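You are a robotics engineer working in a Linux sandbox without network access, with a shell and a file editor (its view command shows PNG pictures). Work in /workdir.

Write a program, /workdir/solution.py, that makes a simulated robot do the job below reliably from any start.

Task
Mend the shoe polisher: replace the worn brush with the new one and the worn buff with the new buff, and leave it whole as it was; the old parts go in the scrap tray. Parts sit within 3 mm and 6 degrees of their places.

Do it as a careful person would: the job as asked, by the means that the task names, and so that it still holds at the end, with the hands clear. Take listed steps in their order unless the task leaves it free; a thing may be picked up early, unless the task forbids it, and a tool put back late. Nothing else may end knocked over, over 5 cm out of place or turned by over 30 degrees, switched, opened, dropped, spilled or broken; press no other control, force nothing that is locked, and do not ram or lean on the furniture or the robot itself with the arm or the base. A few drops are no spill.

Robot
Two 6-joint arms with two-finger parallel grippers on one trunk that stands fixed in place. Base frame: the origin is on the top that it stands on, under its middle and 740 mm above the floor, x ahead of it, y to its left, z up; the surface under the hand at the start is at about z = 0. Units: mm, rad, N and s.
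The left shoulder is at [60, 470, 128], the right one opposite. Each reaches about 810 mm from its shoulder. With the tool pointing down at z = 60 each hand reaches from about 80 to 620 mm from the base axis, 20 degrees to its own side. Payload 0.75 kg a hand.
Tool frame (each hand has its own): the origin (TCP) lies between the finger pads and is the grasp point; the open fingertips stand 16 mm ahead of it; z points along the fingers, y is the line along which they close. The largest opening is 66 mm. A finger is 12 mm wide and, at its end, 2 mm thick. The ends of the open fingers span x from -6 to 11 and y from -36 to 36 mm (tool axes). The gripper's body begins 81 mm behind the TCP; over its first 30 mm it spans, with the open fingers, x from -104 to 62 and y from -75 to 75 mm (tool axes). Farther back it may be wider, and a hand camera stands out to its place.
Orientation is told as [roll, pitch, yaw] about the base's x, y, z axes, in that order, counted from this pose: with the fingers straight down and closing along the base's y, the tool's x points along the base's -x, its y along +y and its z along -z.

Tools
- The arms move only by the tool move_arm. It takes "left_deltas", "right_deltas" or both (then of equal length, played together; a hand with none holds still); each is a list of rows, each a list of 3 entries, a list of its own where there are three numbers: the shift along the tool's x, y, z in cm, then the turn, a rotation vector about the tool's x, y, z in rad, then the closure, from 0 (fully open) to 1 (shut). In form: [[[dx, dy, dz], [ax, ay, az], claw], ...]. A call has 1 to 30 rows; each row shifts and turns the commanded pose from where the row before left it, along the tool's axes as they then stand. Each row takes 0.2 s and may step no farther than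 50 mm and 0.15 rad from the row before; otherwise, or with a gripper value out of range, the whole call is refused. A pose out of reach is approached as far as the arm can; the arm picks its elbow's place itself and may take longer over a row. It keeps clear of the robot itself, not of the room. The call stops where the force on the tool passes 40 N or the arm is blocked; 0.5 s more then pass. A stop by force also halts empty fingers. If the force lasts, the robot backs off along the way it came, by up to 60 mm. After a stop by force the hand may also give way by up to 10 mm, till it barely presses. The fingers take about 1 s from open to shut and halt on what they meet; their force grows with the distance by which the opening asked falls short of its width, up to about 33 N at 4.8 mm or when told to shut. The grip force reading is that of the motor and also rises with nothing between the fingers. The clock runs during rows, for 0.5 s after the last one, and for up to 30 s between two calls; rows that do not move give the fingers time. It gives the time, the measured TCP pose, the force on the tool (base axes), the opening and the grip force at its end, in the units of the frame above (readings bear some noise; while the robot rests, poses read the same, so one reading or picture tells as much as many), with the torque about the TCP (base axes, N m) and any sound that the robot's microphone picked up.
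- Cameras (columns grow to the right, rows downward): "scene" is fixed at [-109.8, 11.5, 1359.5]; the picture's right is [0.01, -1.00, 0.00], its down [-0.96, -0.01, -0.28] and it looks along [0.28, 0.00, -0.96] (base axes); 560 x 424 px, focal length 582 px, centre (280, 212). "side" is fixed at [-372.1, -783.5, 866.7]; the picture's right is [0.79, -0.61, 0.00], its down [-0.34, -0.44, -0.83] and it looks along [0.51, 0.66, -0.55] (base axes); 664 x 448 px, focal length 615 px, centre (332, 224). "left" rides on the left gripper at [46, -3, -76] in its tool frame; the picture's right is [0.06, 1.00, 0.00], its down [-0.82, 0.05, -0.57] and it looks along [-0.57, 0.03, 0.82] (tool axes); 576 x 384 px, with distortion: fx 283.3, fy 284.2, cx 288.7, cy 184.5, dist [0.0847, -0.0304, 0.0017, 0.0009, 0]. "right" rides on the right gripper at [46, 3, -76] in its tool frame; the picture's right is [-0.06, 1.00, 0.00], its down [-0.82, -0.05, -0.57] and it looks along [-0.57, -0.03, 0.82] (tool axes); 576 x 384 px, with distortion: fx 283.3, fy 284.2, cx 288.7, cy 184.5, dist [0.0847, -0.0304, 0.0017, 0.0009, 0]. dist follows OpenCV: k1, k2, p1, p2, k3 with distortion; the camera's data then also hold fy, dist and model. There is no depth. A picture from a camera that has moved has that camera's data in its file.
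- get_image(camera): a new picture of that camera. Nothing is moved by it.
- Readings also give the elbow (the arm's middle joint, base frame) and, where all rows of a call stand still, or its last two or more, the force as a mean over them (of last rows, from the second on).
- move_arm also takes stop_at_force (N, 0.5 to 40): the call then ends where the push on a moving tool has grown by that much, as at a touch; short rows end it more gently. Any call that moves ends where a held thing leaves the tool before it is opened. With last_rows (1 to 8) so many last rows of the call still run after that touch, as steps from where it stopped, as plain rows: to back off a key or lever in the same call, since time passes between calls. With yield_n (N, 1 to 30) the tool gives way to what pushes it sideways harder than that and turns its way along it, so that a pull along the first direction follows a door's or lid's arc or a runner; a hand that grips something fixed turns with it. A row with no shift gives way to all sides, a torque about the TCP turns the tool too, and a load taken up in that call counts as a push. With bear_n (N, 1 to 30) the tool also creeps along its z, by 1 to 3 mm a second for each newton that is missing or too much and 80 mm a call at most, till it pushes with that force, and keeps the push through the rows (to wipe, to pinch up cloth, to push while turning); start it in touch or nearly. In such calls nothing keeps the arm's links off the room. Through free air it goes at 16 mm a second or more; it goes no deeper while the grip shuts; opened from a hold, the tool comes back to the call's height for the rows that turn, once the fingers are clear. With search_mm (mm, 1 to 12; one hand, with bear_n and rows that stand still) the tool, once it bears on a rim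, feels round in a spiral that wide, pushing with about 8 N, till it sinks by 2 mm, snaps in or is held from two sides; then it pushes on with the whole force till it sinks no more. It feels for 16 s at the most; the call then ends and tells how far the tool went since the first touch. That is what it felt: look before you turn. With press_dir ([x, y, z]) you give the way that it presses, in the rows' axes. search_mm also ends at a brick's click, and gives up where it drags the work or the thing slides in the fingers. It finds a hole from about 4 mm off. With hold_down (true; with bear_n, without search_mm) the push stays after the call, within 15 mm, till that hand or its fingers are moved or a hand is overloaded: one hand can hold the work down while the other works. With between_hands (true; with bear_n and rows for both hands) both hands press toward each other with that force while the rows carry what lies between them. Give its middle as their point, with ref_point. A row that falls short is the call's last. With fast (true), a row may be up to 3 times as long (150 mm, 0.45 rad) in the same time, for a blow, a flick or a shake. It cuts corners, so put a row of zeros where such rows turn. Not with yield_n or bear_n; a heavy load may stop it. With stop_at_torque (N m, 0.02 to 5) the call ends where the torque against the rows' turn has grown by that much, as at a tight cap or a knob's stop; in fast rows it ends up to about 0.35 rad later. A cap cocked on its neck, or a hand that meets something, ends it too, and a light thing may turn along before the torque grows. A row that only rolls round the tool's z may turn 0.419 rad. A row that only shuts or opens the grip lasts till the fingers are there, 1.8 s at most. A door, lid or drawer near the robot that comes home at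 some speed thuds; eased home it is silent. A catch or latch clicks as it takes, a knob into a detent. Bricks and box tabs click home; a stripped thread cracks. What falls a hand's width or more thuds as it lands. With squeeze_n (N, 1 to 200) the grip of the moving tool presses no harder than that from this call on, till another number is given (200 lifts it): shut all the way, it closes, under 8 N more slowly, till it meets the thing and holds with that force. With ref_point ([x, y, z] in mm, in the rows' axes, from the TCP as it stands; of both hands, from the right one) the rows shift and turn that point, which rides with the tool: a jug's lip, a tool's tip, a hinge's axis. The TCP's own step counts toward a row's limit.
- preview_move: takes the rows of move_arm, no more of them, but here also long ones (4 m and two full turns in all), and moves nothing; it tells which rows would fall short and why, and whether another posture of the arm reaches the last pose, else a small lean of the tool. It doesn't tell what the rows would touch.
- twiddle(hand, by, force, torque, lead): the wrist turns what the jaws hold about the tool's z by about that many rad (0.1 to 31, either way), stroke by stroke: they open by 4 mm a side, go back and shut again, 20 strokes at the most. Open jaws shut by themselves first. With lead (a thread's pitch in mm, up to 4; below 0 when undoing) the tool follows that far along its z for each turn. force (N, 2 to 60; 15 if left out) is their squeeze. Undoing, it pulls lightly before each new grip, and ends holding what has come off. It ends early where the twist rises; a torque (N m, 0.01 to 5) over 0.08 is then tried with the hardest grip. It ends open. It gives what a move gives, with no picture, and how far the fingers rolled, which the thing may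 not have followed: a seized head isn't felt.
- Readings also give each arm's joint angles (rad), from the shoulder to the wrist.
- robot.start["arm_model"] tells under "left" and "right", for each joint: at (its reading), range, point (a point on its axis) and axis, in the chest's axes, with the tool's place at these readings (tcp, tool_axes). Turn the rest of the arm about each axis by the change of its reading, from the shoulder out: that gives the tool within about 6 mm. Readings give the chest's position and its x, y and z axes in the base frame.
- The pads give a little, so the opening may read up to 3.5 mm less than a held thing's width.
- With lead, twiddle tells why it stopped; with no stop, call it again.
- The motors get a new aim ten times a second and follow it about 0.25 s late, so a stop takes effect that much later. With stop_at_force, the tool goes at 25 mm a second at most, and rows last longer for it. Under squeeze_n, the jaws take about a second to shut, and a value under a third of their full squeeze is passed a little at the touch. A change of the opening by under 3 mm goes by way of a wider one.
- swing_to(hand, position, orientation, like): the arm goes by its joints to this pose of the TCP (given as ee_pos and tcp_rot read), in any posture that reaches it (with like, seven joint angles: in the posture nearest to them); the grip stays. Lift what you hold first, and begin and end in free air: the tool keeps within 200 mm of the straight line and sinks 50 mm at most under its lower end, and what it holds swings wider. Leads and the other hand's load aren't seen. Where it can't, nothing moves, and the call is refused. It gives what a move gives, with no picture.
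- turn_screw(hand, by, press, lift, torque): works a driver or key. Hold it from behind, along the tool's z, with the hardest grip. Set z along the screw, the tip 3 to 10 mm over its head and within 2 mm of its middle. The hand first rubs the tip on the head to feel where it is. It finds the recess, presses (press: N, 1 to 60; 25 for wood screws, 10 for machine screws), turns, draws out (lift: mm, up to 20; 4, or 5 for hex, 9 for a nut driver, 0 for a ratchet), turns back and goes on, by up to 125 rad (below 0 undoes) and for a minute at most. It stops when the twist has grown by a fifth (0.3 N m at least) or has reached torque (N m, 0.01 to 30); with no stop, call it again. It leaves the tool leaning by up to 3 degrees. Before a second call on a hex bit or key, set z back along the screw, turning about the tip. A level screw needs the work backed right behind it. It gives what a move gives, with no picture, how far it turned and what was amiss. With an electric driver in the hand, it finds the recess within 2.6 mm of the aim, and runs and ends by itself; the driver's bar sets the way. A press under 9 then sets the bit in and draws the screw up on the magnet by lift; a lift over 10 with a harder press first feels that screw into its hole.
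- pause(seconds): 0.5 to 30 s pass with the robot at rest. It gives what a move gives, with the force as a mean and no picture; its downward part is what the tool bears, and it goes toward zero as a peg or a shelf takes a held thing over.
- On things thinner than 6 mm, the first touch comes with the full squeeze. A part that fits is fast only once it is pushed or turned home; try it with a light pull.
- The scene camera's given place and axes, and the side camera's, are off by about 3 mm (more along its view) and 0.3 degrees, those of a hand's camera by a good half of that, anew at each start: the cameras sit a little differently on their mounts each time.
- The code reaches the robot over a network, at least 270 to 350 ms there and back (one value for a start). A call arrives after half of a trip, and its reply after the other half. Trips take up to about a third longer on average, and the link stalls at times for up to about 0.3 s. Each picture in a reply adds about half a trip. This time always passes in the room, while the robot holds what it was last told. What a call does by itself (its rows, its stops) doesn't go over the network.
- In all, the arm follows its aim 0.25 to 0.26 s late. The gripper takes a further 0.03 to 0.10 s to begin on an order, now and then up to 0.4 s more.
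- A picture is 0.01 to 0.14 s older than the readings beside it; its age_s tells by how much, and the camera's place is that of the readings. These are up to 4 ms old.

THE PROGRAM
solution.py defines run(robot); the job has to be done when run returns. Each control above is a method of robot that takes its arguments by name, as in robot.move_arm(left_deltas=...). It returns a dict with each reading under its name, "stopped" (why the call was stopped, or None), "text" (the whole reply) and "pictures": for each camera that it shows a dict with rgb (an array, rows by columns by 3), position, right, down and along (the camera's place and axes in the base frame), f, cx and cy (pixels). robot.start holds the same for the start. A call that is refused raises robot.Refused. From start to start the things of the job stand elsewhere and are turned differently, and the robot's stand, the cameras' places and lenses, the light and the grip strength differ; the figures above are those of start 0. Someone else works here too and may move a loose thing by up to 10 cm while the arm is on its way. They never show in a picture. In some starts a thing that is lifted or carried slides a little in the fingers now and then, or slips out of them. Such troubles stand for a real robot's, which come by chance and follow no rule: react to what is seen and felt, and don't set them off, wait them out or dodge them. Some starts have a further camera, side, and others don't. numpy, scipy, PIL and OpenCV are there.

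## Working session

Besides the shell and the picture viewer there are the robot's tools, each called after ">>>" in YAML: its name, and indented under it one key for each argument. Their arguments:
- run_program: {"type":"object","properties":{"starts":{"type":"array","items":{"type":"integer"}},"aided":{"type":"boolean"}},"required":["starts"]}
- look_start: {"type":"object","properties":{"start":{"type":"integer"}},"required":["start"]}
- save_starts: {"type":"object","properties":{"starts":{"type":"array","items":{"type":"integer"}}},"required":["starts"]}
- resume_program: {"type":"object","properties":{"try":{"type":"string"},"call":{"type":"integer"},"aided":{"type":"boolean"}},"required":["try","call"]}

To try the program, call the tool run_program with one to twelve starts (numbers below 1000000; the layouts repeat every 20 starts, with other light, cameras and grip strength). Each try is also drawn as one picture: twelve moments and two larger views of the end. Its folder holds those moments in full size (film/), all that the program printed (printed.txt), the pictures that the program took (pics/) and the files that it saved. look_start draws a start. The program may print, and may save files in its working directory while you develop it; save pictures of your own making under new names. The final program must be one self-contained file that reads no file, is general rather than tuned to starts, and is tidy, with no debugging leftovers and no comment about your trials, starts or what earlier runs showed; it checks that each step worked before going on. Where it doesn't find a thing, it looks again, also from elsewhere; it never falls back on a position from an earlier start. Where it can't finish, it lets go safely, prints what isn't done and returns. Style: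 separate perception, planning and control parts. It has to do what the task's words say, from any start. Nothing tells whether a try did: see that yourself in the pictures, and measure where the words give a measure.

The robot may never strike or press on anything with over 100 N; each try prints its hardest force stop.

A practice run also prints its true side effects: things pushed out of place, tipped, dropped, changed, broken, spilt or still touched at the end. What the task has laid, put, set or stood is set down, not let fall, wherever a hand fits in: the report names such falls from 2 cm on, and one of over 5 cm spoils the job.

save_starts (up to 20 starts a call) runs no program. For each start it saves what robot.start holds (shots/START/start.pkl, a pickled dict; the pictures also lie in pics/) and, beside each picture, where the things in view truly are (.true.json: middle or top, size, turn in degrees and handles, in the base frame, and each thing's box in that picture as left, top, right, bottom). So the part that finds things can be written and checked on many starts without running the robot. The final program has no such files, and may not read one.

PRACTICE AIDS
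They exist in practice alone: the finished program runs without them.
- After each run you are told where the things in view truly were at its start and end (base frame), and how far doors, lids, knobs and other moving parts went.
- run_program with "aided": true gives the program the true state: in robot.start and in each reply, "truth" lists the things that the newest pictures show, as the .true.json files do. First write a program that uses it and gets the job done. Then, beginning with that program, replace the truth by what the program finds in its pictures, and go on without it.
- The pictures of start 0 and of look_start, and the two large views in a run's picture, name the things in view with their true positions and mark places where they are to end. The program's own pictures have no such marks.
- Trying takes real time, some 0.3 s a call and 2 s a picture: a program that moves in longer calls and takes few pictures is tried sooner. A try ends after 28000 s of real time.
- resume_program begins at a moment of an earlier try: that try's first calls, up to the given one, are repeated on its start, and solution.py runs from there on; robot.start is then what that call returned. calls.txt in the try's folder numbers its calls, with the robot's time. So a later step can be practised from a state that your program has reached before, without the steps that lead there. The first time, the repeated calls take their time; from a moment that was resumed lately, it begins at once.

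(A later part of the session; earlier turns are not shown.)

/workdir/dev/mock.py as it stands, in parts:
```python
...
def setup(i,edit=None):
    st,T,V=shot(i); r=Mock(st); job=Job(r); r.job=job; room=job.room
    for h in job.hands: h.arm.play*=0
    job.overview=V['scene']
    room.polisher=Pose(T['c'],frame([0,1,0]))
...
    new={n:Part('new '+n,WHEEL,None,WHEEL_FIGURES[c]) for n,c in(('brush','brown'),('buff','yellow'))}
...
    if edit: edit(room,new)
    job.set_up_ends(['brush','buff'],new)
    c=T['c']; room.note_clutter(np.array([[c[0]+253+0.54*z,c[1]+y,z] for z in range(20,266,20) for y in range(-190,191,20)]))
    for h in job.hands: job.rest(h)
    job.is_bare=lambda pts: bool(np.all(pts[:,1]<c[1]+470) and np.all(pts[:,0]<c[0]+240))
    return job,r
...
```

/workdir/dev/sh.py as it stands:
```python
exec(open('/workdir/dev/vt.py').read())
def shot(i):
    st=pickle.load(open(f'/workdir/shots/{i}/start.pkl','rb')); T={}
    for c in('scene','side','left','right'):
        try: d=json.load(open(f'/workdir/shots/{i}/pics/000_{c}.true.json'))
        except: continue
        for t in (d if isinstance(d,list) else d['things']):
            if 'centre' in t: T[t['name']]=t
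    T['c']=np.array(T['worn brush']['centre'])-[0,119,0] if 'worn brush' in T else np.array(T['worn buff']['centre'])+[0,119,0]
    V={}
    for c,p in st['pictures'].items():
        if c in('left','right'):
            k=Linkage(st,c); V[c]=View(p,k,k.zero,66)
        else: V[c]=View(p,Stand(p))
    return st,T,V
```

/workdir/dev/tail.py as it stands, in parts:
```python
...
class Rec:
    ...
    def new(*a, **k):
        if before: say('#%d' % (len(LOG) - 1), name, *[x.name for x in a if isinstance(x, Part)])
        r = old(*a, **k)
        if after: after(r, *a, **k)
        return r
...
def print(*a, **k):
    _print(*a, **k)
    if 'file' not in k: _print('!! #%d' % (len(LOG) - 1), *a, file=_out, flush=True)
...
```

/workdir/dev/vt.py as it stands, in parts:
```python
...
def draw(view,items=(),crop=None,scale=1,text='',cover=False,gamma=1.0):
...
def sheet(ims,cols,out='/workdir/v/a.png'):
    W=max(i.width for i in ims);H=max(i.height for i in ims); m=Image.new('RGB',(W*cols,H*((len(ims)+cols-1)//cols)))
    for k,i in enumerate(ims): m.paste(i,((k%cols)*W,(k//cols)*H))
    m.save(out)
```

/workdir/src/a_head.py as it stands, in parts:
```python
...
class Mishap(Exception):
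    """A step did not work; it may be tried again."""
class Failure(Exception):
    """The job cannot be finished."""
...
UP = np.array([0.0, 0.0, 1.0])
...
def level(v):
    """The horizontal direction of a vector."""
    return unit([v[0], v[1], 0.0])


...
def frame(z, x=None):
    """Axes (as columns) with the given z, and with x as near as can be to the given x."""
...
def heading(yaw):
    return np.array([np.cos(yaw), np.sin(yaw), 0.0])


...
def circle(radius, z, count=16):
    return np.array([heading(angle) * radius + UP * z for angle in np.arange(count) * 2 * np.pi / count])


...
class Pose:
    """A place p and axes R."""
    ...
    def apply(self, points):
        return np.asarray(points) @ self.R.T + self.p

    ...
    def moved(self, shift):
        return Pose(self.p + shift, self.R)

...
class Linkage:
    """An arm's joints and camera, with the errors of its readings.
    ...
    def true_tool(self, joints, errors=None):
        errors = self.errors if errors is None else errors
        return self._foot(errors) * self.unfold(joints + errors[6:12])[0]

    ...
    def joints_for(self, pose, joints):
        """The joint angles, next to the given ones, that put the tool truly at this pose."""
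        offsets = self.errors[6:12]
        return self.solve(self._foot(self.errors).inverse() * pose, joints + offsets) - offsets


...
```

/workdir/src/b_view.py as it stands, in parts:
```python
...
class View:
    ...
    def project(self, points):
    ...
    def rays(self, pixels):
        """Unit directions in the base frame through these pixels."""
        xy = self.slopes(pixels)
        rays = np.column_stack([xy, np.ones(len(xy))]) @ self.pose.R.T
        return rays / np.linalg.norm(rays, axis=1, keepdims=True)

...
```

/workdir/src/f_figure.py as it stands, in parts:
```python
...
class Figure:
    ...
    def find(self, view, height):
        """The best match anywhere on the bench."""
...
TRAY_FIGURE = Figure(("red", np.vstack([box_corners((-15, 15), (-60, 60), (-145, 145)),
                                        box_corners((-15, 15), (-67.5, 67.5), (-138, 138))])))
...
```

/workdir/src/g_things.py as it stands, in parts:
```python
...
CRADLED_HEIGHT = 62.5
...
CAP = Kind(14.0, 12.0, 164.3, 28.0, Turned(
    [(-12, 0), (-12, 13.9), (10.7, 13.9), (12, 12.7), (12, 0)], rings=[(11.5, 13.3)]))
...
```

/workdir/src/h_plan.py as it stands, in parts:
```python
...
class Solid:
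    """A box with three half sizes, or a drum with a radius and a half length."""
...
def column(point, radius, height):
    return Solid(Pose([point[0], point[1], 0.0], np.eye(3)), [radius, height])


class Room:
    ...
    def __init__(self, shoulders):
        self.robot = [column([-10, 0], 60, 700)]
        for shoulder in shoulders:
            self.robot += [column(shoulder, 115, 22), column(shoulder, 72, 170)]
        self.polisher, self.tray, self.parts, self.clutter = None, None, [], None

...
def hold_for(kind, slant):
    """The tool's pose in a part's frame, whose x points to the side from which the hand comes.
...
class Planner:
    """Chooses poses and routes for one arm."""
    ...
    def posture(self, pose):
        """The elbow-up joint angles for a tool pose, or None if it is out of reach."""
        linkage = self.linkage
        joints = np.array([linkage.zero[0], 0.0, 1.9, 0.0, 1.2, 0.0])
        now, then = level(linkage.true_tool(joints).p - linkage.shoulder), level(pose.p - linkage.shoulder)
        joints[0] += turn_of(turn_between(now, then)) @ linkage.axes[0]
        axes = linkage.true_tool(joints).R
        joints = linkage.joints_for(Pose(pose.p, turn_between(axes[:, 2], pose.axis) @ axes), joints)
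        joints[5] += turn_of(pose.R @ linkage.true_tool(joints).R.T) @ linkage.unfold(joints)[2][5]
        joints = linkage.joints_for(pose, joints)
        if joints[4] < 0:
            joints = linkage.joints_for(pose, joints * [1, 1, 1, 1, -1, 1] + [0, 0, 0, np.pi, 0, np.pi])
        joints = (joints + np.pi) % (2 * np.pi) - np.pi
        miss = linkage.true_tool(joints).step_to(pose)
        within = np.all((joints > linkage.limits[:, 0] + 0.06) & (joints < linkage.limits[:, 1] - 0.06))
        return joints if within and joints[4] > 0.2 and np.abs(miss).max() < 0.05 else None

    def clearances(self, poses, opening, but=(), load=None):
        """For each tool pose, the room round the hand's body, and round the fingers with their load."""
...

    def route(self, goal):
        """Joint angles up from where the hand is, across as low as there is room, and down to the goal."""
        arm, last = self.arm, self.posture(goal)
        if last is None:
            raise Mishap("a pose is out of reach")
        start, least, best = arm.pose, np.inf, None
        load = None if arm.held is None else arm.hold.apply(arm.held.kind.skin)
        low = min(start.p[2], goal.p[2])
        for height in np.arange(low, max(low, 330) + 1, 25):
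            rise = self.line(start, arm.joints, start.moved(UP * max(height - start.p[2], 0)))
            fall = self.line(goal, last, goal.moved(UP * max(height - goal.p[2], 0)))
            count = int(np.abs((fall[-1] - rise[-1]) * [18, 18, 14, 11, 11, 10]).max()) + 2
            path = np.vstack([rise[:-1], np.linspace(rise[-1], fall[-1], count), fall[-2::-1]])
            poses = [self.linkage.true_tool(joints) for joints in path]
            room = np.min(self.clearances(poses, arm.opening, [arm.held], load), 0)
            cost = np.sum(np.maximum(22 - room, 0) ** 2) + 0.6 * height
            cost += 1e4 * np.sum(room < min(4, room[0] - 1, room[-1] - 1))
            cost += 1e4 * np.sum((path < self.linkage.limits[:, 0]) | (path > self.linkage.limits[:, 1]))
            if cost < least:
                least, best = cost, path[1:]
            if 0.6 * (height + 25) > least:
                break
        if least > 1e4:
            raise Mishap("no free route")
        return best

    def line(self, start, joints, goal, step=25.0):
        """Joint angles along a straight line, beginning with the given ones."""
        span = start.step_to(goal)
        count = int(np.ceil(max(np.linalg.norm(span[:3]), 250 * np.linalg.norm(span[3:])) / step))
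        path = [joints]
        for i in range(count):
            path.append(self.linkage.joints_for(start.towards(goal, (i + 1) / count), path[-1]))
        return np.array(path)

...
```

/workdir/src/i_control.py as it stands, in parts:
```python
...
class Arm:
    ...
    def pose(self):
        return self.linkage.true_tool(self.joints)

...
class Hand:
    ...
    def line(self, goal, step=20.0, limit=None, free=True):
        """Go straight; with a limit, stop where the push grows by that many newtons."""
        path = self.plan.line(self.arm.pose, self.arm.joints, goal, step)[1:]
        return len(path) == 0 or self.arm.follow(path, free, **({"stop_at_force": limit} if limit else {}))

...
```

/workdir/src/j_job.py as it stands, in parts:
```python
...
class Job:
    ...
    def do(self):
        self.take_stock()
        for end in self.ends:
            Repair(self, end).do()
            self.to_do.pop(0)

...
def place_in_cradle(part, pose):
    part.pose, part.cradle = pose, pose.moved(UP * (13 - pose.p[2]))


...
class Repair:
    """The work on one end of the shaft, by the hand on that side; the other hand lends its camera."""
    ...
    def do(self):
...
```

```bash
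cd /workdir && python3 - <<'EOF'
import re
s=open('dev/mock.py').read()
s=s.replace("    room.tray=TRAY_FIGURE.find(V['scene'],15).pose\n","    tr=T.get('scrap tray',{'centre':T['c']*[1,1,0]+[170,0,15],'yaw':-90}); room.tray=Pose(tr['centre'],frame(heading(np.radians(tr['yaw']))))\n")
s=s.replace("    for p in new.values(): place_in_cradle(p,p.figure.find(V['scene'],CRADLED_HEIGHT).pose)\n","    for p in new.values(): place_in_cradle(p,Pose(T[p.name]['centre'],frame(heading(np.radians(T[p.name]['yaw']+90)))))\n")
open('dev/mock.py','w').write(s)
EOF
timeout 550 python3 dev/mock.py 0 1 2 3 4 5
```

```text
layout 0 [235.  25.] [array([403., 326.]), array([ 274., -289.])] survey [9, 9]
Trying again: no free route.
Trying again: no free route.
Trying again: no free route.
Trying again: no free route.
Trying again: no free route.
Trying again: no free route.
  FAILED the worn brush could not be handled
   34 calls 208 rows 3s cap@91,174 a[6 0] q[-0.8  1.1 -0.7] | spa@-8,249 a[5 5] q[-0.2  1.4 -0.2]
layout 1 [285.  25.] [array([387., 355.]), array([ 498., -277.])] survey [9, 9]
Trying again: no free route.
Trying again: no free route.
Trying again: no free route.
Trying again: no free route.
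Trying again: no free route.
Trying again: no free route.
  FAILED the worn brush could not be handled
   34 calls 213 rows 3s cap@142,175 a[6 0] q[-0.9  1.  -0.8] | spa@15,249 a[5 5] q[-0.2  1.4 -0.3]
layout 2 [235. -25.] [array([349., 215.]), array([ 355., -244.])] survey [9, 9]
Trying again: no free route.
Trying again: no free route.
Trying again: no free route.
Trying again: no free route.
Trying again: no free route.
Trying again: no free route.
  FAILED the brush cap could not be handled
   8 calls 68 rows 6s 
layout 3 [235. -75.] [array([225., 252.]), array([ 315., -390.])] survey [8, 9]
Trying again: no free route.
Trying again: no free route.
Trying again: no free route.
Trying again: no free route.
Trying again: no free route.
Trying again: no free route.
  FAILED the brush spacer could not be handled
   22 calls 167 rows 5s cap@119,106 a[ 5 -5] q[-1.3  0.5 -1.1]
layout 4 [235.  25.] [array([397., 231.]), array([ 287., -319.])] survey [9, 9]
Trying again: no free route.
Trying again: no free route.
Trying again: no free route.
Trying again: no free route.
Trying again: no free route.
Trying again: no free route.
  FAILED the worn brush could not be handled
   33 calls 211 rows 3s cap@92,175 a[6 0] q[-0.8  1.1 -0.7] | spa@-8,249 a[5 5] q[-0.2  1.4 -0.2]
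layout 5 [235.  25.] [array([279., 282.]), array([ 286., -353.])] survey [9, 9]
Trying again: no free route.
Trying again: no free route.
Trying again: no free route.
Trying again: no free route.
Trying again: no free route.
Trying again: no free route.
  FAILED the new brush could not be handled
   42 calls 233 rows 3s cap@91,175 a[6 0] q[-0.8  1.1 -0.7] | spa@-8,249 a[5 5] q[-0.2  1.4 -0.2]
```

```bash
cd /workdir && cat > dev/t1.py <<'EOF'
__name__='x'
exec(open('/workdir/dev/mock.py').read())
_route=Planner.route
def route(plan,goal):
    try: return _route(plan,goal)
    except Mishap:
        arm=plan.arm; start=arm.pose; last=plan.posture(goal); low=min(start.p[2],goal.p[2]); print(start.p,start.axis,arm.joints,'->',goal.p,goal.axis,last)
        for height in (low,230,320):
            rise = plan.line(start, arm.joints, start.moved(UP * max(height - start.p[2], 0)))
            fall = plan.line(goal, last, goal.moved(UP * max(height - goal.p[2], 0)))
            count = int(np.abs((fall[-1] - rise[-1]) * [18, 18, 14, 11, 11, 10]).max()) + 2
            path = np.vstack([rise[:-1], np.linspace(rise[-1], fall[-1], count), fall[-2::-1]])
            poses = [plan.linkage.true_tool(joints) for joints in path]
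            print(height,np.array(plan.clearances(poses, 66,[arm.held])).round().astype(int),path.min(0),path.max(0))
        raise Failure('x')
Planner.route=route
for i in (2,3):
    job,r=setup(i)
    try:
        for e in job.ends: Repair(job,e).do()
    except Failure: pass
print(job.hands[0].arm.linkage.limits)
EOF
python3 dev/t1.py
```

```text
[234.3  163.31 102.8 ] [-0.   -0.5  -0.87] [ 0.87 -0.15  2.27  0.54  0.68 -1.07] -> [ 92.39 151.    46.51] [ 0.64 -0.   -0.77] [ 1.86  0.2   2.14 -0.74  1.16 -0.84]
46.51446162059104 [[42 41 40 27 15  9  2  6  8 13 14 18 13  3 -1  1  9 14 16]
 [28 16 12  6 13 11 17 13 16 26 28 31 32 36 44 54 65 54 45]
 [84 74 65 57 50 43 37 32 28 24 22 20 19 19 19 21 24 27 32]] [ 0.87 -0.15  2.14 -0.74  0.68 -1.07] [ 1.86  0.2   2.27  0.54  1.16 -0.84]
230 [[ 42  60  79  98 118 139 144 126 111  99  91  86  83  78  70  53  40  26  10  -1  -5  -2   4  12  16  16  16  16  16  16  16  16  16]
 [ 28  30  38  42  52  66  83  74  67  61  57  55  54  55  57  60  63  67  72  78  81  70  60  52  45  45  45  45  45  45  45  45  45]
 [ 84 105 126 147 169 190 211 204 197 191 186 183 180 178 177 177 177 178 181 184 189 194 200 207 215 192 169 146 123 100  78  55  32]] [ 0.87 -0.29  1.81 -0.74  0.68 -1.24] [ 1.86  0.2   2.27  0.54  1.63 -0.81]
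320 [[ 42  62  84 107 129 144 144 144 144 144 127 112 101  92  86  84  79  70  54  40  27  11  -2  -7  -5   2  10  16  16  16  16  16  16  16  16  16  16  16  16]
 [ 28  30  40  45  59  78  98 119 141 163 156 150 146 142 140 138 137 138 139 134 120 106  93  81  69  59  51  45  45  45  45  45  45  45  45  45  45  45  45]
 [ 84 108 132 156 180 205 229 253 277 301 293 286 281 276 272 270 268 267 267 267 269 272 275 279 285 291 298 305 280 255 231 206 181 156 131 106  81  57  32]] [ 0.87 -0.29  1.51 -0.74  0.68 -1.43] [ 1.86  0.2   2.27  0.54  1.86 -0.7 ]
[234.81 113.34 103.84] [-0.   -0.5  -0.87] [ 0.97 -0.02  2.13  0.48  0.65 -0.93] -> [ 15.62 179.    49.1 ] [ 0.64 -0.   -0.77] [ 2.11  0.21  2.12 -0.62  1.28 -0.71]
49.09511435171696 [[ 36  34  34  30  21  20  22  28  22  15   3  -7 -22 -26 -17  -2  11  22  31  37  42  44]
 [ 29  13  13  13  29  31  28  17  11   7  13  22  31  38  45  51  51  51  53  56  60  62]
 [ 85  77  69  61  54  48  42  37  33  29  26  23  21  20  19  19  20  21  23  26  30  34]] [ 0.97 -0.02  2.12 -0.62  0.65 -0.93] [ 2.11  0.21  2.13  0.48  1.28 -0.71]
230 [[ 36  54  73  93 114 121 121  99  78  61  47  38  35  31  26  18   4  -7 -23 -29 -21  -9   4  16  26  34  40  44  44  44  44  44  44  44  44  44]
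 [ 29  33  40  42  52  66  84  74  68  64  64  66  70  76  83  91  90  79  68  59  52  47  44  44  46  51  58  62  62  62  62  62  62  62  62  62]
 [ 85 106 127 148 169 190 211 204 198 193 188 184 181 179 177 177 176 176 176 178 180 183 187 191 196 202 208 215 193 170 147 125 102  79  57  34]] [ 0.97 -0.15  1.79 -0.62  0.65 -1.05] [ 2.11  0.21  2.13  0.48  1.77 -0.71]
320 [[ 36  57  79 102 121 121 121 121 121 121 100  80  63  49  39  35  32  27  19   4  -6 -22 -31 -26 -15  -1  12  23  32  39  44  44  44  44  44  44  44  44  44  44  44  44]
 [ 29  35  40  46  60  78  99 119 141 163 151 140 131 123 117 114 111 108 104  93  82  70  59  51  45  41  41  44  49  56  62  62  62  62  62  62  62  62  62  62  62  62]
 [ 85 109 133 157 181 205 229 253 277 301 294 288 282 277 274 271 268 267 266 265 266 267 268 271 274 278 282 287 293 299 305 281 256 231 207 182 157 133 108  84  59  34]] [ 0.97 -0.16  1.49 -0.66  0.65 -1.24] [ 2.11  0.21  2.13  0.48  2.02 -0.61]
[[-3.05  3.05]
 [-1.82  1.22]
 [ 0.03  3.11]
 [-3.05  3.05]
 [-1.83  2.2 ]
 [-3.05  3.05]]
```

```bash
cd /workdir && cat > dev/t2.py <<'EOF'
exec(open('/workdir/dev/sh.py').read())
st,T,V=shot(0)
ims=[]
for n in('side','scene'):
    v=V[n]
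    items=[v.project(np.vstack([circle(r,z,60) for z in (0,30,100,200,300,400)])+[-10,0,0]) for r in(30,60)]
    ims.append(draw(v,items,scale=1.3,gamma=0.6))
sheet(ims,2)
EOF
python3 dev/t2.py
```

```text
(no output)
```

View /workdir/v/a.png

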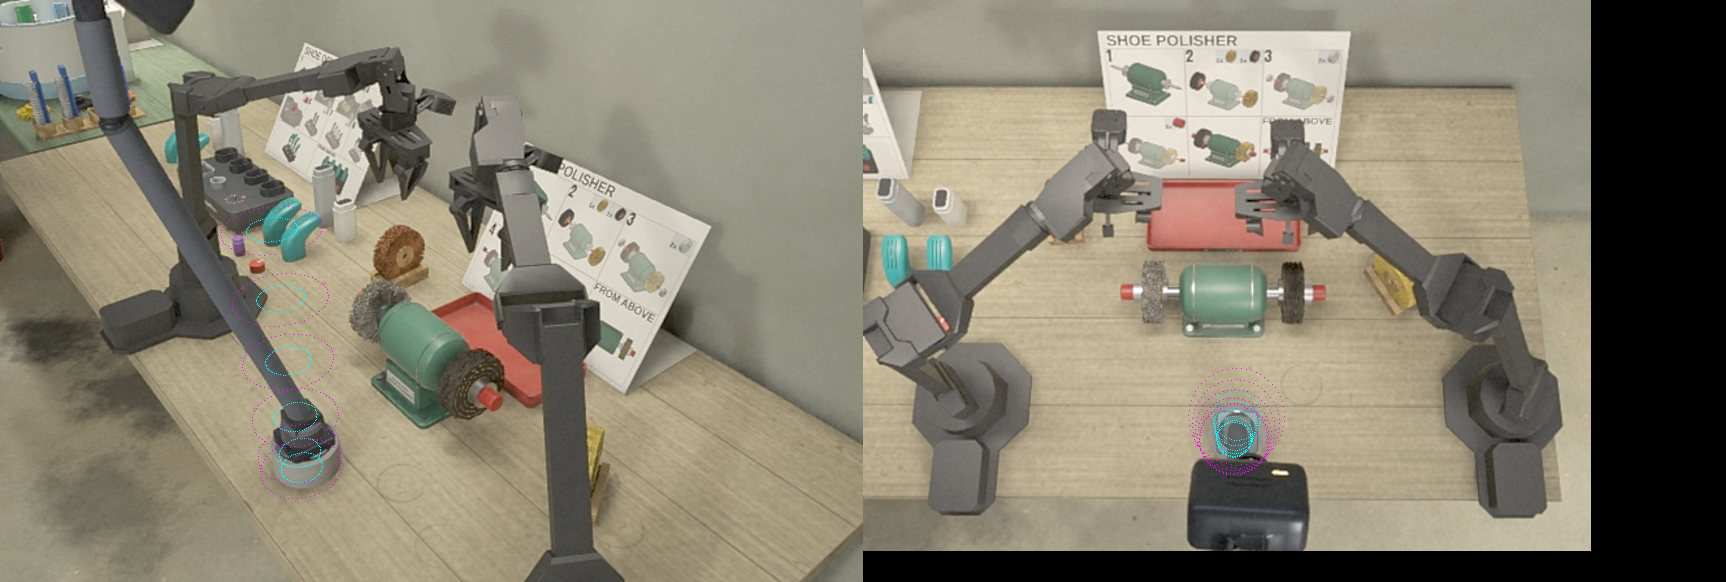

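```bash
cd /workdir && cat > dev/t2.py <<'EOF'
exec(open('/workdir/dev/sh.py').read())
for i in (0,):
  st,T,V=shot(i); v=V['side']
  for px in ((115,122),(298,408),(305,470),(100,0),(270,470),(340,470)):
    r=v.rays(np.array([px])/1.3)[0]; print(px,v.pose.p+r*(-v.pose.p[1]/r[1]))
for i in range(20):
  st,T,V=shot(i); print(i,st['chest position'],Linkage(st,'left').shoulder,V['scene'].pose.p)
EOF
python3 dev/t2.py
```

```text
(115, 122) [-161.39    0.    571.26]
(298, 408) [ -3.77   0.   111.6 ]
(305, 470) [ -4.61   0.   -10.08]
(100, 0) [-150.12    0.    685.76]
(270, 470) [-58.48   0.    24.03]
(340, 470) [ 53.81   0.   -47.08]
0 [0.0, -0.2, 128.0] [ 60.  469.8 128. ] [-109.8   11.5 1359.5]
1 [0.2, 0.1, 128.0] [ 60.29 470.09 128.  ] [-126.7   84.  1398.5]
2 [-0.1, -0.0, 127.8] [ 59.9 470.  127.8] [ 121.9   31.4 1376.1]
3 [-0.1, 0.0, 128.0] [ 59.9 470.  128. ] [  22.5 -309.9 1033.3]
4 [0.1, -0.1, 128.1] [ 60.19 469.89 128.1 ] [  42.3  -67.5 1023.7]
5 [0.0, 0.0, 128.0] [ 60.09 469.99 128.  ] [-189.7  -46.9 1336.9]
6 [0.1, -0.1, 128.0] [ 60.1 469.9 128. ] [-172.8 -139.8 1367.6]
7 [-0.1, 0.0, 128.0] [ 59.99 469.99 128.  ] [  70.7 -101.6 1012.3]
8 [0.1, -0.0, 128.1] [ 60.19 469.99 128.1 ] [  60.7  -20.2 1076.3]
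9 [-0.2, 0.1, 128.0] [ 59.89 470.09 128.  ] [ 202.4  -34.4 1209.7]
10 [0.1, 0.2, 128.0] [ 60.19 470.19 128.  ] [ -13.5  -88.9 1028.1]
11 [-0.1, -0.1, 128.0] [ 59.9 469.9 128. ] [-174.6  -19.5 1045.3]
12 [0.2, -0.1, 128.2] [ 60.29 469.89 128.2 ] [ 285.  -130.  1165.2]
13 [-0.2, -0.0, 127.9] [ 59.89 469.99 127.9 ] [  16.4  -88.6 1029.7]
14 [-0.0, -0.1, 128.0] [ 60.  469.9 128. ] [  64.2   27.1 1107.5]
15 [-0.1, -0.1, 128.1] [ 59.99 469.89 128.1 ] [  84.2   38.  1016.2]
16 [-0.0, -0.0, 127.8] [ 60.09 469.99 127.8 ] [ 442.2 -108.6 1379.5]
17 [-0.1, 0.0, 128.1] [ 59.9 470.  128.1] [ -30.5   44.4 1002. ]
18 [0.0, -0.1, 128.0] [ 60.09 469.89 128.  ] [-116.1  104.3 1090.2]
19 [-0.1, 0.1, 127.9] [ 59.99 470.09 127.9 ] [-109.3  -57.6 1338.4]
```

```bash
cd /workdir && cat > dev/t2.py <<'EOF'
exec(open('/workdir/dev/sh.py').read())
ims=[]
for i in (1,3,7,9,12,16,14,18):
    st,T,V=shot(i); v=V['side']
    items=[v.project(np.vstack([circle(50,z,60) for z in (0,120)]+[circle(28,z,30)+[-0.34*(z-110),0,0] for z in range(150,600,50)]))]
    ims.append(draw(v,items,scale=0.62,gamma=0.6,text=str(i)))
sheet(ims,4)
EOF
python3 dev/t2.py
```

```text
(no output)
```

View /workdir/v/a.png

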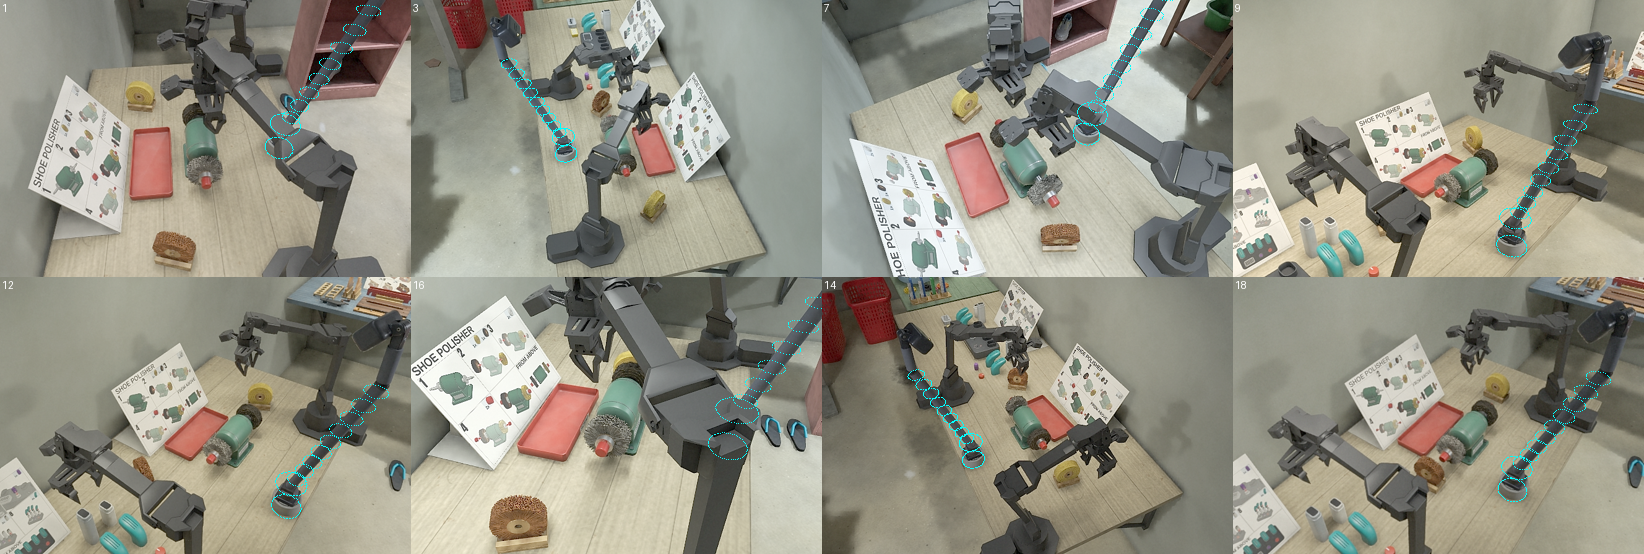

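```bash
cd /workdir && python3 - <<'EOF'
s=open('src/h_plan.py').read()
s=s.replace("""        self.robot = [column([-10, 0], 60, 700)]
""","""        self.robot = [column([0, 0], 52, 125), Solid(Pose([-80, 0, 340], frame([-0.34, 0, 1])), [32, 260])]
""")
old=s[s.index("    def route(self, goal):"):s.index("    def line(self, start, joints, goal")]
new='''    def route(self, goal):
        """Joint angles up from where the hand is, across as low as there is room, and down to the goal."""
        arm, last = self.arm, self.posture(goal)
        if last is None:
            raise Mishap("a pose is out of reach")
        start, least, best = arm.pose, 1e4, None
        load = None if arm.held is None else arm.hold.apply(arm.held.kind.skin)
        low = min(start.p[2], goal.p[2])
        ways = itertools.product(np.arange(low, max(low, 330) + 1, 25), (0, -50, -110, 70))
        for cost, height, bulge in sorted((0.6 * height + abs(bulge), height, bulge) for height, bulge in ways):
            if cost >= least:
                break
            rise = self.line(start, arm.joints, start.moved(UP * max(height - start.p[2], 0)))
            fall = self.line(goal, last, goal.moved(UP * max(height - goal.p[2], 0)))
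            path = np.vstack([rise[:-1], self.swing(rise[-1], fall[-1], bulge), fall[-2::-1]])
            poses = [self.linkage.true_tool(joints) for joints in path]
            room = np.min(self.clearances(poses, arm.opening, [arm.held], load), 0)
            cost += np.sum(np.maximum(22 - room, 0) ** 2)
            blocked = np.any(room < min(4, room[0] - 1, room[-1] - 1))
            if cost < least and not blocked and self.within_limits(path, 0):
                least, best = cost, path[1:]
        if best is None:
            raise Mishap("there is no free route")
        return best

    def swing(self, first, last, bulge):
        """Joint angles from first to last, the tool bulging away from the shoulder by so much."""
        shares = np.linspace(0, 1, int(np.abs((last - first) * [18, 18, 14, 11, 11, 10]).max()) + 3)[:, None]
        middle = (first + last) / 2
        pose = self.linkage.true_tool(middle)
        aside = self.linkage.joints_for(pose.moved(level(pose.p - self.linkage.shoulder) * bulge), middle)
        return first + shares * (last - first) + np.sin(np.pi * shares) * (aside - middle)

'''
s=s.replace(old,new)
s=s.replace("""        within = np.all((joints > linkage.limits[:, 0] + 0.06) & (joints < linkage.limits[:, 1] - 0.06))
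        return joints if within and joints[4] > 0.2 and np.abs(miss).max() < 0.05 else None
""","""        return joints if self.within_limits(joints, 0.06) and joints[4] > 0.2 and np.abs(miss).max() < 0.05 else None

    def within_limits(self, joints, margin):
        low, high = self.linkage.limits.T
        return np.all((joints > low + margin) & (joints < high - margin))
""")
open('src/h_plan.py','w').write(s)
EOF
(timeout 560 python3 dev/mock.py 0 1 2 3 4 5 6 7 8 9 > v/m1.txt 2>&1 &  timeout 560 python3 dev/mock.py 10 11 12 13 14 15 16 17 18 19 > v/m2.txt 2>&1; wait); cat v/m1.txt v/m2.txt | uniq -c | cut -c5-
```

```text
  1 layout 0 [235.  25.] [array([403., 326.]), array([ 274., -289.])] survey [9, 9]
  6 Trying again: there is no free route.
  1   FAILED the worn brush could not be handled
  1    34 calls 249 rows 12s cap@91,174 a[6 0] q[-0.8  1.1 -0.7] | spa@-8,249 a[5 5] q[-0.2  1.4 -0.2]
  1 layout 1 [285.  25.] [array([387., 355.]), array([ 498., -277.])] survey [9, 9]
  6 Trying again: there is no free route.
  1   FAILED the worn brush could not be handled
  1    33 calls 248 rows 11s cap@142,175 a[6 0] q[-0.9  1.  -0.8] | spa@15,223 a[5 5] q[-0.3  1.4 -0.3]
  1 layout 2 [235. -25.] [array([349., 215.]), array([ 355., -244.])] survey [9, 9]
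  6 Trying again: there is no free route.
  1   FAILED the worn brush could not be handled
  1    32 calls 194 rows 8s cap@92,150 a[6 0] q[-0.8  1.1 -0.8] | spa@-34,173 a[5 5] q[-0.2  1.6 -0.3]
  1 layout 3 [235. -75.] [array([225., 252.]), array([ 315., -390.])] survey [8, 9]
  6 Trying again: there is no free route.
  1   FAILED the worn brush could not be handled
  1    35 calls 277 rows 10s cap@119,106 a[ 5 -5] q[-1.3  0.5 -1.1] | spa@15,178 a[6 0] q[-0.6  1.2 -0.7]
  1 layout 4 [235.  25.] [array([397., 231.]), array([ 287., -319.])] survey [9, 9]
  6 Trying again: no pose was found that the arm can take.
  1   FAILED the worn brush could not be handled
  1    47 calls 309 rows 7s cap@92,175 a[6 0] q[-0.8  1.1 -0.7] | spa@-8,249 a[5 5] q[-0.2  1.4 -0.2] | bru@367,-122 a[-1 -7] q[0.7 0.9 0.5]
  1 layout 5 [235.  25.] [array([279., 282.]), array([ 286., -353.])] survey [9, 9]
  6 Trying again: there is no free route.
  1   FAILED the worn buff could not be handled
  1    131 calls 871 rows 15s cap@91,175 a[6 0] q[-0.8  1.1 -0.7] | spa@-8,249 a[5 5] q[-0.2  1.4 -0.2] | bru@404,100 a[ 0 -7] q[ 1.   0.8 -0.1] | cap@92,-151 a[6 0] q[-0.8  1.1 -0.8] | spa@-34,-173 a[ 5 -5] q[-0.2  1.6 -0.3]
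  1 layout 6 [285. -25.] [array([360., 342.]), array([ 425., -354.])] survey [9, 9]
  6 Trying again: no pose was found that the arm can take.
  1   FAILED the worn brush could not be handled
  1    45 calls 303 rows 7s cap@141,151 a[6 0] q[-0.8  1.  -0.8] | spa@93,251 a[5 5] q[-0.4  1.3 -0.4] | bru@433,-39 a[ 1 -8] q[1.1 0.6 0.1]
  1 layout 7 [285.  25.] [array([316., 270.]), array([ 338., -319.])] survey [9, 9]
  6 Trying again: there is no free route.
  1   FAILED the worn brush could not be handled
  1    43 calls 292 rows 10s cap@142,175 a[6 0] q[-0.9  1.  -0.8] | spa@15,223 a[5 5] q[-0.3  1.4 -0.3]
  1 layout 8 [235.  25.] [array([280., 312.]), array([ 401., -284.])] survey [9, 9]
  6 Trying again: there is no free route.
  1   FAILED the worn brush could not be handled
  1    34 calls 254 rows 11s cap@92,175 a[6 0] q[-0.8  1.1 -0.7] | spa@-8,249 a[5 5] q[-0.2  1.4 -0.2]
  1 layout 9 [ 285. -125.] [array([384., 216.]), array([ 480., -425.])] survey [7, 9]
  6 Trying again: no pose was found that the arm can take.
  1   FAILED the worn brush could not be handled
  1    46 calls 312 rows 10s cap@179,81 a[-5 -5] q[1.  0.9 1.1] | spa@66,154 a[6 0] q[-0.7  1.1 -0.8] | bru@455,-49 a[ 0 -7] q[ 0.8  0.9 -2.8]
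  1 layout 10 [ 285. -125.] [array([324., 235.]), array([ 351., -415.])] survey [7, 9]
  6 Trying again: there is no free route.
  1   FAILED the worn brush could not be handled
  1    32 calls 183 rows 11s cap@116,155 a[6 0] q[-0.8  1.1 -0.8] | spa@-10,203 a[5 5] q[-0.2  1.5 -0.3]
  1 layout 11 [185.  25.] [array([191., 312.]), array([ 215., -196.])] survey [9, 9]
  1    169 calls 1313 rows 15s cap@41,175 a[6 0] q[-0.7  1.2 -0.7] | spa@-58,249 a[5 5] q[-0.1  1.5 -0.1] | bru@341,158 a[-1 -8] q[ 1.3  0.9 -0.6] | cap@41,-150 a[6 0] q[-0.7  1.2 -0.7] | spa@-59,-224 a[ 5 -5] q[-0.1  1.5 -0.2] | buf@317,-12 a[1 8] q[ 1.6  0.4 -0.4]
  1 layout 12 [ 285. -125.] [array([468., 196.]), array([ 332., -442.])] survey [7, 9]
  6 Trying again: no pose was found that the arm can take.
  1   FAILED the worn brush could not be handled
  1    46 calls 280 rows 9s cap@180,82 a[-5 -5] q[1.  0.9 1.1] | spa@179,228 a[-5  5] q[0.1 1.5 0.2] | bru@454,-49 a[ 0 -7] q[ 0.8  0.9 -2.8]
  1 layout 13 [235. -75.] [array([262., 226.]), array([ 322., -363.])] survey [8, 9]
  6 Trying again: there is no free route.
  1   FAILED the worn brush could not be handled
  1    35 calls 276 rows 10s cap@120,105 a[ 5 -5] q[-1.3  0.5 -1.1] | spa@15,179 a[6 0] q[-0.6  1.2 -0.7]
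  1 layout 14 [285.  25.] [array([398., 375.]), array([ 323., -285.])] survey [9, 9]
  6 Trying again: there is no free route.
  1   FAILED the worn buff could not be handled
  1    111 calls 823 rows 19s cap@141,174 a[6 0] q[-0.9  1.  -0.8] | spa@15,223 a[5 5] q[-0.3  1.4 -0.3] | bru@417,137 a[ 1 -7] q[ 1.1  0.7 -0.1] | cap@141,-151 a[6 0] q[-0.8  1.  -0.8] | spa@15,-225 a[ 5 -5] q[-0.3  1.4 -0.3]
  1 layout 15 [285. -25.] [array([363., 271.]), array([ 279., -252.])] survey [9, 9]
  6 Trying again: no pose was found that the arm can take.
  1   FAILED the worn buff could not be handled
  1    133 calls 977 rows 15s cap@142,150 a[6 0] q[-0.8  1.  -0.8] | spa@15,225 a[5 5] q[-0.3  1.4 -0.3] | bru@438,8 a[ 1 -8] q[ 1.2  0.6 -0.1] | cap@141,-174 a[6 0] q[-0.9  1.  -0.8] | spa@15,-223 a[ 5 -5] q[-0.3  1.4 -0.3] | buf@426,110 a[-1  7] q[0.7 1.  0.5]
  1 layout 16 [285.  25.] [array([398., 387.]), array([ 311., -206.])] survey [9, 9]
  6 Trying again: there is no free route.
  1   FAILED the worn brush could not be handled
  1    33 calls 245 rows 11s cap@142,175 a[6 0] q[-0.9  1.  -0.8] | spa@15,223 a[5 5] q[-0.3  1.4 -0.3]
  1 layout 17 [285. -25.] [array([501., 280.]), array([ 304., -309.])] survey [9, 9]
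  1    158 calls 1195 rows 17s cap@141,151 a[6 0] q[-0.8  1.  -0.8] | spa@232,255 a[-6  0] q[0.4 1.4 0.4] | bru@455,50 a[ 0 -7] q[0.9 0.8 0.1] | cap@141,-174 a[6 0] q[-0.9  1.  -0.8] | spa@15,-223 a[ 5 -5] q[-0.3  1.4 -0.3] | buf@455,-100 a[0 7] q[ 1.   0.9 -0.1]
  1 layout 18 [235. -75.] [array([258., 146.]), array([ 295., -421.])] survey [8, 9]
  6 Trying again: there is no free route.
  1   FAILED the worn brush could not be handled
  1    41 calls 223 rows 7s cap@92,152 a[6 0] q[-0.8  1.1 -0.8] | spa@-34,175 a[5 5] q[-0.2  1.6 -0.3]
  1 layout 19 [285. -75.] [array([346., 264.]), array([ 307., -325.])] survey [8, 9]
  6 Trying again: no pose was found that the arm can take.
  1   FAILED the worn brush could not be handled
  1    46 calls 315 rows 7s cap@144,79 a[ 5 -5] q[-1.3  0.5 -1.2] | spa@143,204 a[6 0] q[-0.9  1.  -0.8] | bru@439,-35 a[ 2 -8] q[1.1 0.5 0.1]
```

```bash
cd /workdir && cat > dev/t1.py <<'EOF'
__name__='x'
exec(open('/workdir/dev/mock.py').read())
_route=Planner.route
def route(plan,goal):
    try: return _route(plan,goal)
    except Mishap:
        arm=plan.arm; start=arm.pose; last=plan.posture(goal); low=min(start.p[2],goal.p[2]); print(start.p,start.axis,arm.joints,'->',goal.p,goal.axis,last)
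        load = None if arm.held is None else arm.hold.apply(arm.held.kind.skin)
        for height in (230,):
            rise = plan.line(start, arm.joints, start.moved(UP * max(height - start.p[2], 0)))
            fall = plan.line(goal, last, goal.moved(UP * max(height - goal.p[2], 0)))
            path = np.vstack([rise[:-1], plan.swing(rise[-1], fall[-1], 0), fall[-2::-1]])
            poses = [plan.linkage.true_tool(joints) for joints in path]
            print(height,np.array(plan.clearances(poses, arm.opening,[arm.held],load)).round().astype(int),path.min(0),path.max(0))
        raise Failure('x')
Planner.route=route
for i in (0,2):
    job,r=setup(i)
    try:
        for e in job.ends: Repair(job,e).do()
    except Failure: pass
plan=job.hands[0].plan
for cx,cy in ((185,25),(235,25),(285,25),(185,75),(235,75),(285,125),(235,125),(185,125),(235,-75)):
    out=[]
    for slant in (15,20,25,30,35,40,50,60):
        t=Pose([cx,cy+190,95],frame([0,1,0]))*hold_for(CAP,np.radians(slant)); q=plan.posture(t)
        out.append('-' if q is None else '%d:%s'%(slant,q[2:5].round(1)))
    print(cx,cy,*out)
EOF
python3 dev/t1.py
```

```text
[234.97 215.86 138.24] [-0.  0. -1.] [ 0.97 -0.12  2.01  0.    1.25  0.97] -> [404.92  98.99 120.64] [ 0.   -0.81 -0.59] [0.55 0.31 1.81 1.19 0.84 2.92]
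230 [[ 89 109 129 151 173 171 170 170 170 171 171 169 164 158 151 142 132 124 118 113 110 109 110 114 119 126 132 130 131 134 115  98  83  69  58]
 [  7   7   7  11  33  30  29  27  24  20  16  15  11   8   3   2   2  -4   2   2   9  15  23  33  43  53  62  71  83  95  84  75  69  57  39]
 [ 41  64  87 110 133 130 128 126 124 124 123 122 122 123 123 124 124 125 126 127 129 131 134 136 140 143 147 151 155 158 136 115  93  71  49]] [ 0.55 -0.17  1.62  0.    0.84  0.97] [0.97 0.31 2.01 1.19 1.56 3.28]
[-55.77 152.84  67.2 ] [ 0.45  0.46 -0.77] [ 2.04  0.49  1.58 -0.2   1.74 -0.28] -> [235.  94. 183.] [ 0.  0. -1.] [1.13 0.19 1.47 0.   1.48 1.13]
230 [[ 21  22  18  15  10   5   0  -5 -21 -27 -29 -29 -23 -24 -14  12  34  53  67  75  86 102 123 146 160 162 139 115]
 [ 39  39  45  47  45  43  41  41  38  44  51  56  48  39  35  39  52  70  84  87  79  73  69  66  65  67  44  23]
 [ 52  76  99 122 145 169 192 215 211 208 204 202 199 198 196 196 195 196 197 198 199 202 204 207 210 214 190 167]] [ 1.13  0.19  1.25 -0.25  1.48 -0.4 ] [2.04 0.49 1.58 0.   2.21 1.13]
185 25 15:[2.9 1.9 1.2] 20:[2.9 1.8 1.1] 25:[2.8 1.7 0.9] 30:[2.8 1.6 0.8] 35:[2.8 1.5 0.7] 40:[2.7 1.3 0.7] 50:[2.6 0.9 0.6] 60:[2.5 0.5 0.7]
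235 25 15:[2.7 1.8 1.2] 20:[2.7 1.7 1.1] 25:[2.7 1.6 1. ] 30:[2.7 1.5 0.9] 35:[2.6 1.4 0.8] 40:[2.6 1.3 0.8] 50:[2.5 0.9 0.7] 60:[2.4 0.6 0.8]
285 25 15:[2.6 1.7 1.2] 20:[2.5 1.6 1.1] 25:[2.5 1.5 1.1] 30:[2.5 1.5 1. ] 35:[2.5 1.3 0.9] 40:[2.4 1.2 0.8] 50:[2.4 0.9 0.8] 60:[2.3 0.6 0.8]
185 75 15:[2.9 1.5 1.3] 20:[2.9 1.5 1.2] 25:[2.9 1.4 1.1] 30:[2.9 1.4 1. ] 35:[2.8 1.3 1. ] 40:[2.8 1.1 0.9] 50:[2.7 0.9 0.8] 60:[2.6 0.6 0.8]
235 75 15:[2.7 1.5 1.3] 20:[2.7 1.5 1.2] 25:[2.7 1.4 1.2] 30:[2.7 1.3 1.1] 35:[2.7 1.2 1. ] 40:[2.6 1.1 0.9] 50:[2.6 0.9 0.9] 60:[2.5 0.6 0.9]
285 125 15:[2.6 1.3 1.4] 20:[2.6 1.2 1.3] 25:[2.5 1.2 1.3] 30:[2.5 1.2 1.2] 35:[2.5 1.1 1.2] 40:[2.5 1.  1.1] 50:[2.5 0.8 1. ] 60:[2.4 0.6 1. ]
235 125 15:[2.7 1.2 1.4] 20:[2.7 1.2 1.4] 25:[2.7 1.2 1.3] 30:[2.7 1.1 1.2] 35:[2.7 1.1 1.2] 40:[2.7 1.  1.1] 50:[2.6 0.8 1. ] 60:[2.5 0.6 1. ]
185 125 15:[2.9 1.2 1.4] 20:[2.9 1.2 1.4] 25:[2.9 1.1 1.3] 30:[2.9 1.1 1.3] 35:[2.8 1.  1.2] 40:[2.8 1.  1.2] 50:[2.7 0.8 1.1] 60:[2.7 0.6 1. ]
235 -75 15:[2.5 2.1 1. ] 20:[2.5 2.1 0.9] 25:[2.5 2.  0.8] 30:[2.5 1.8 0.7] 35:[2.4 1.6 0.6] 40:[2.4 1.4 0.5] 50:[2.3 0.9 0.5] 60:[2.1 0.5 0.7]
```

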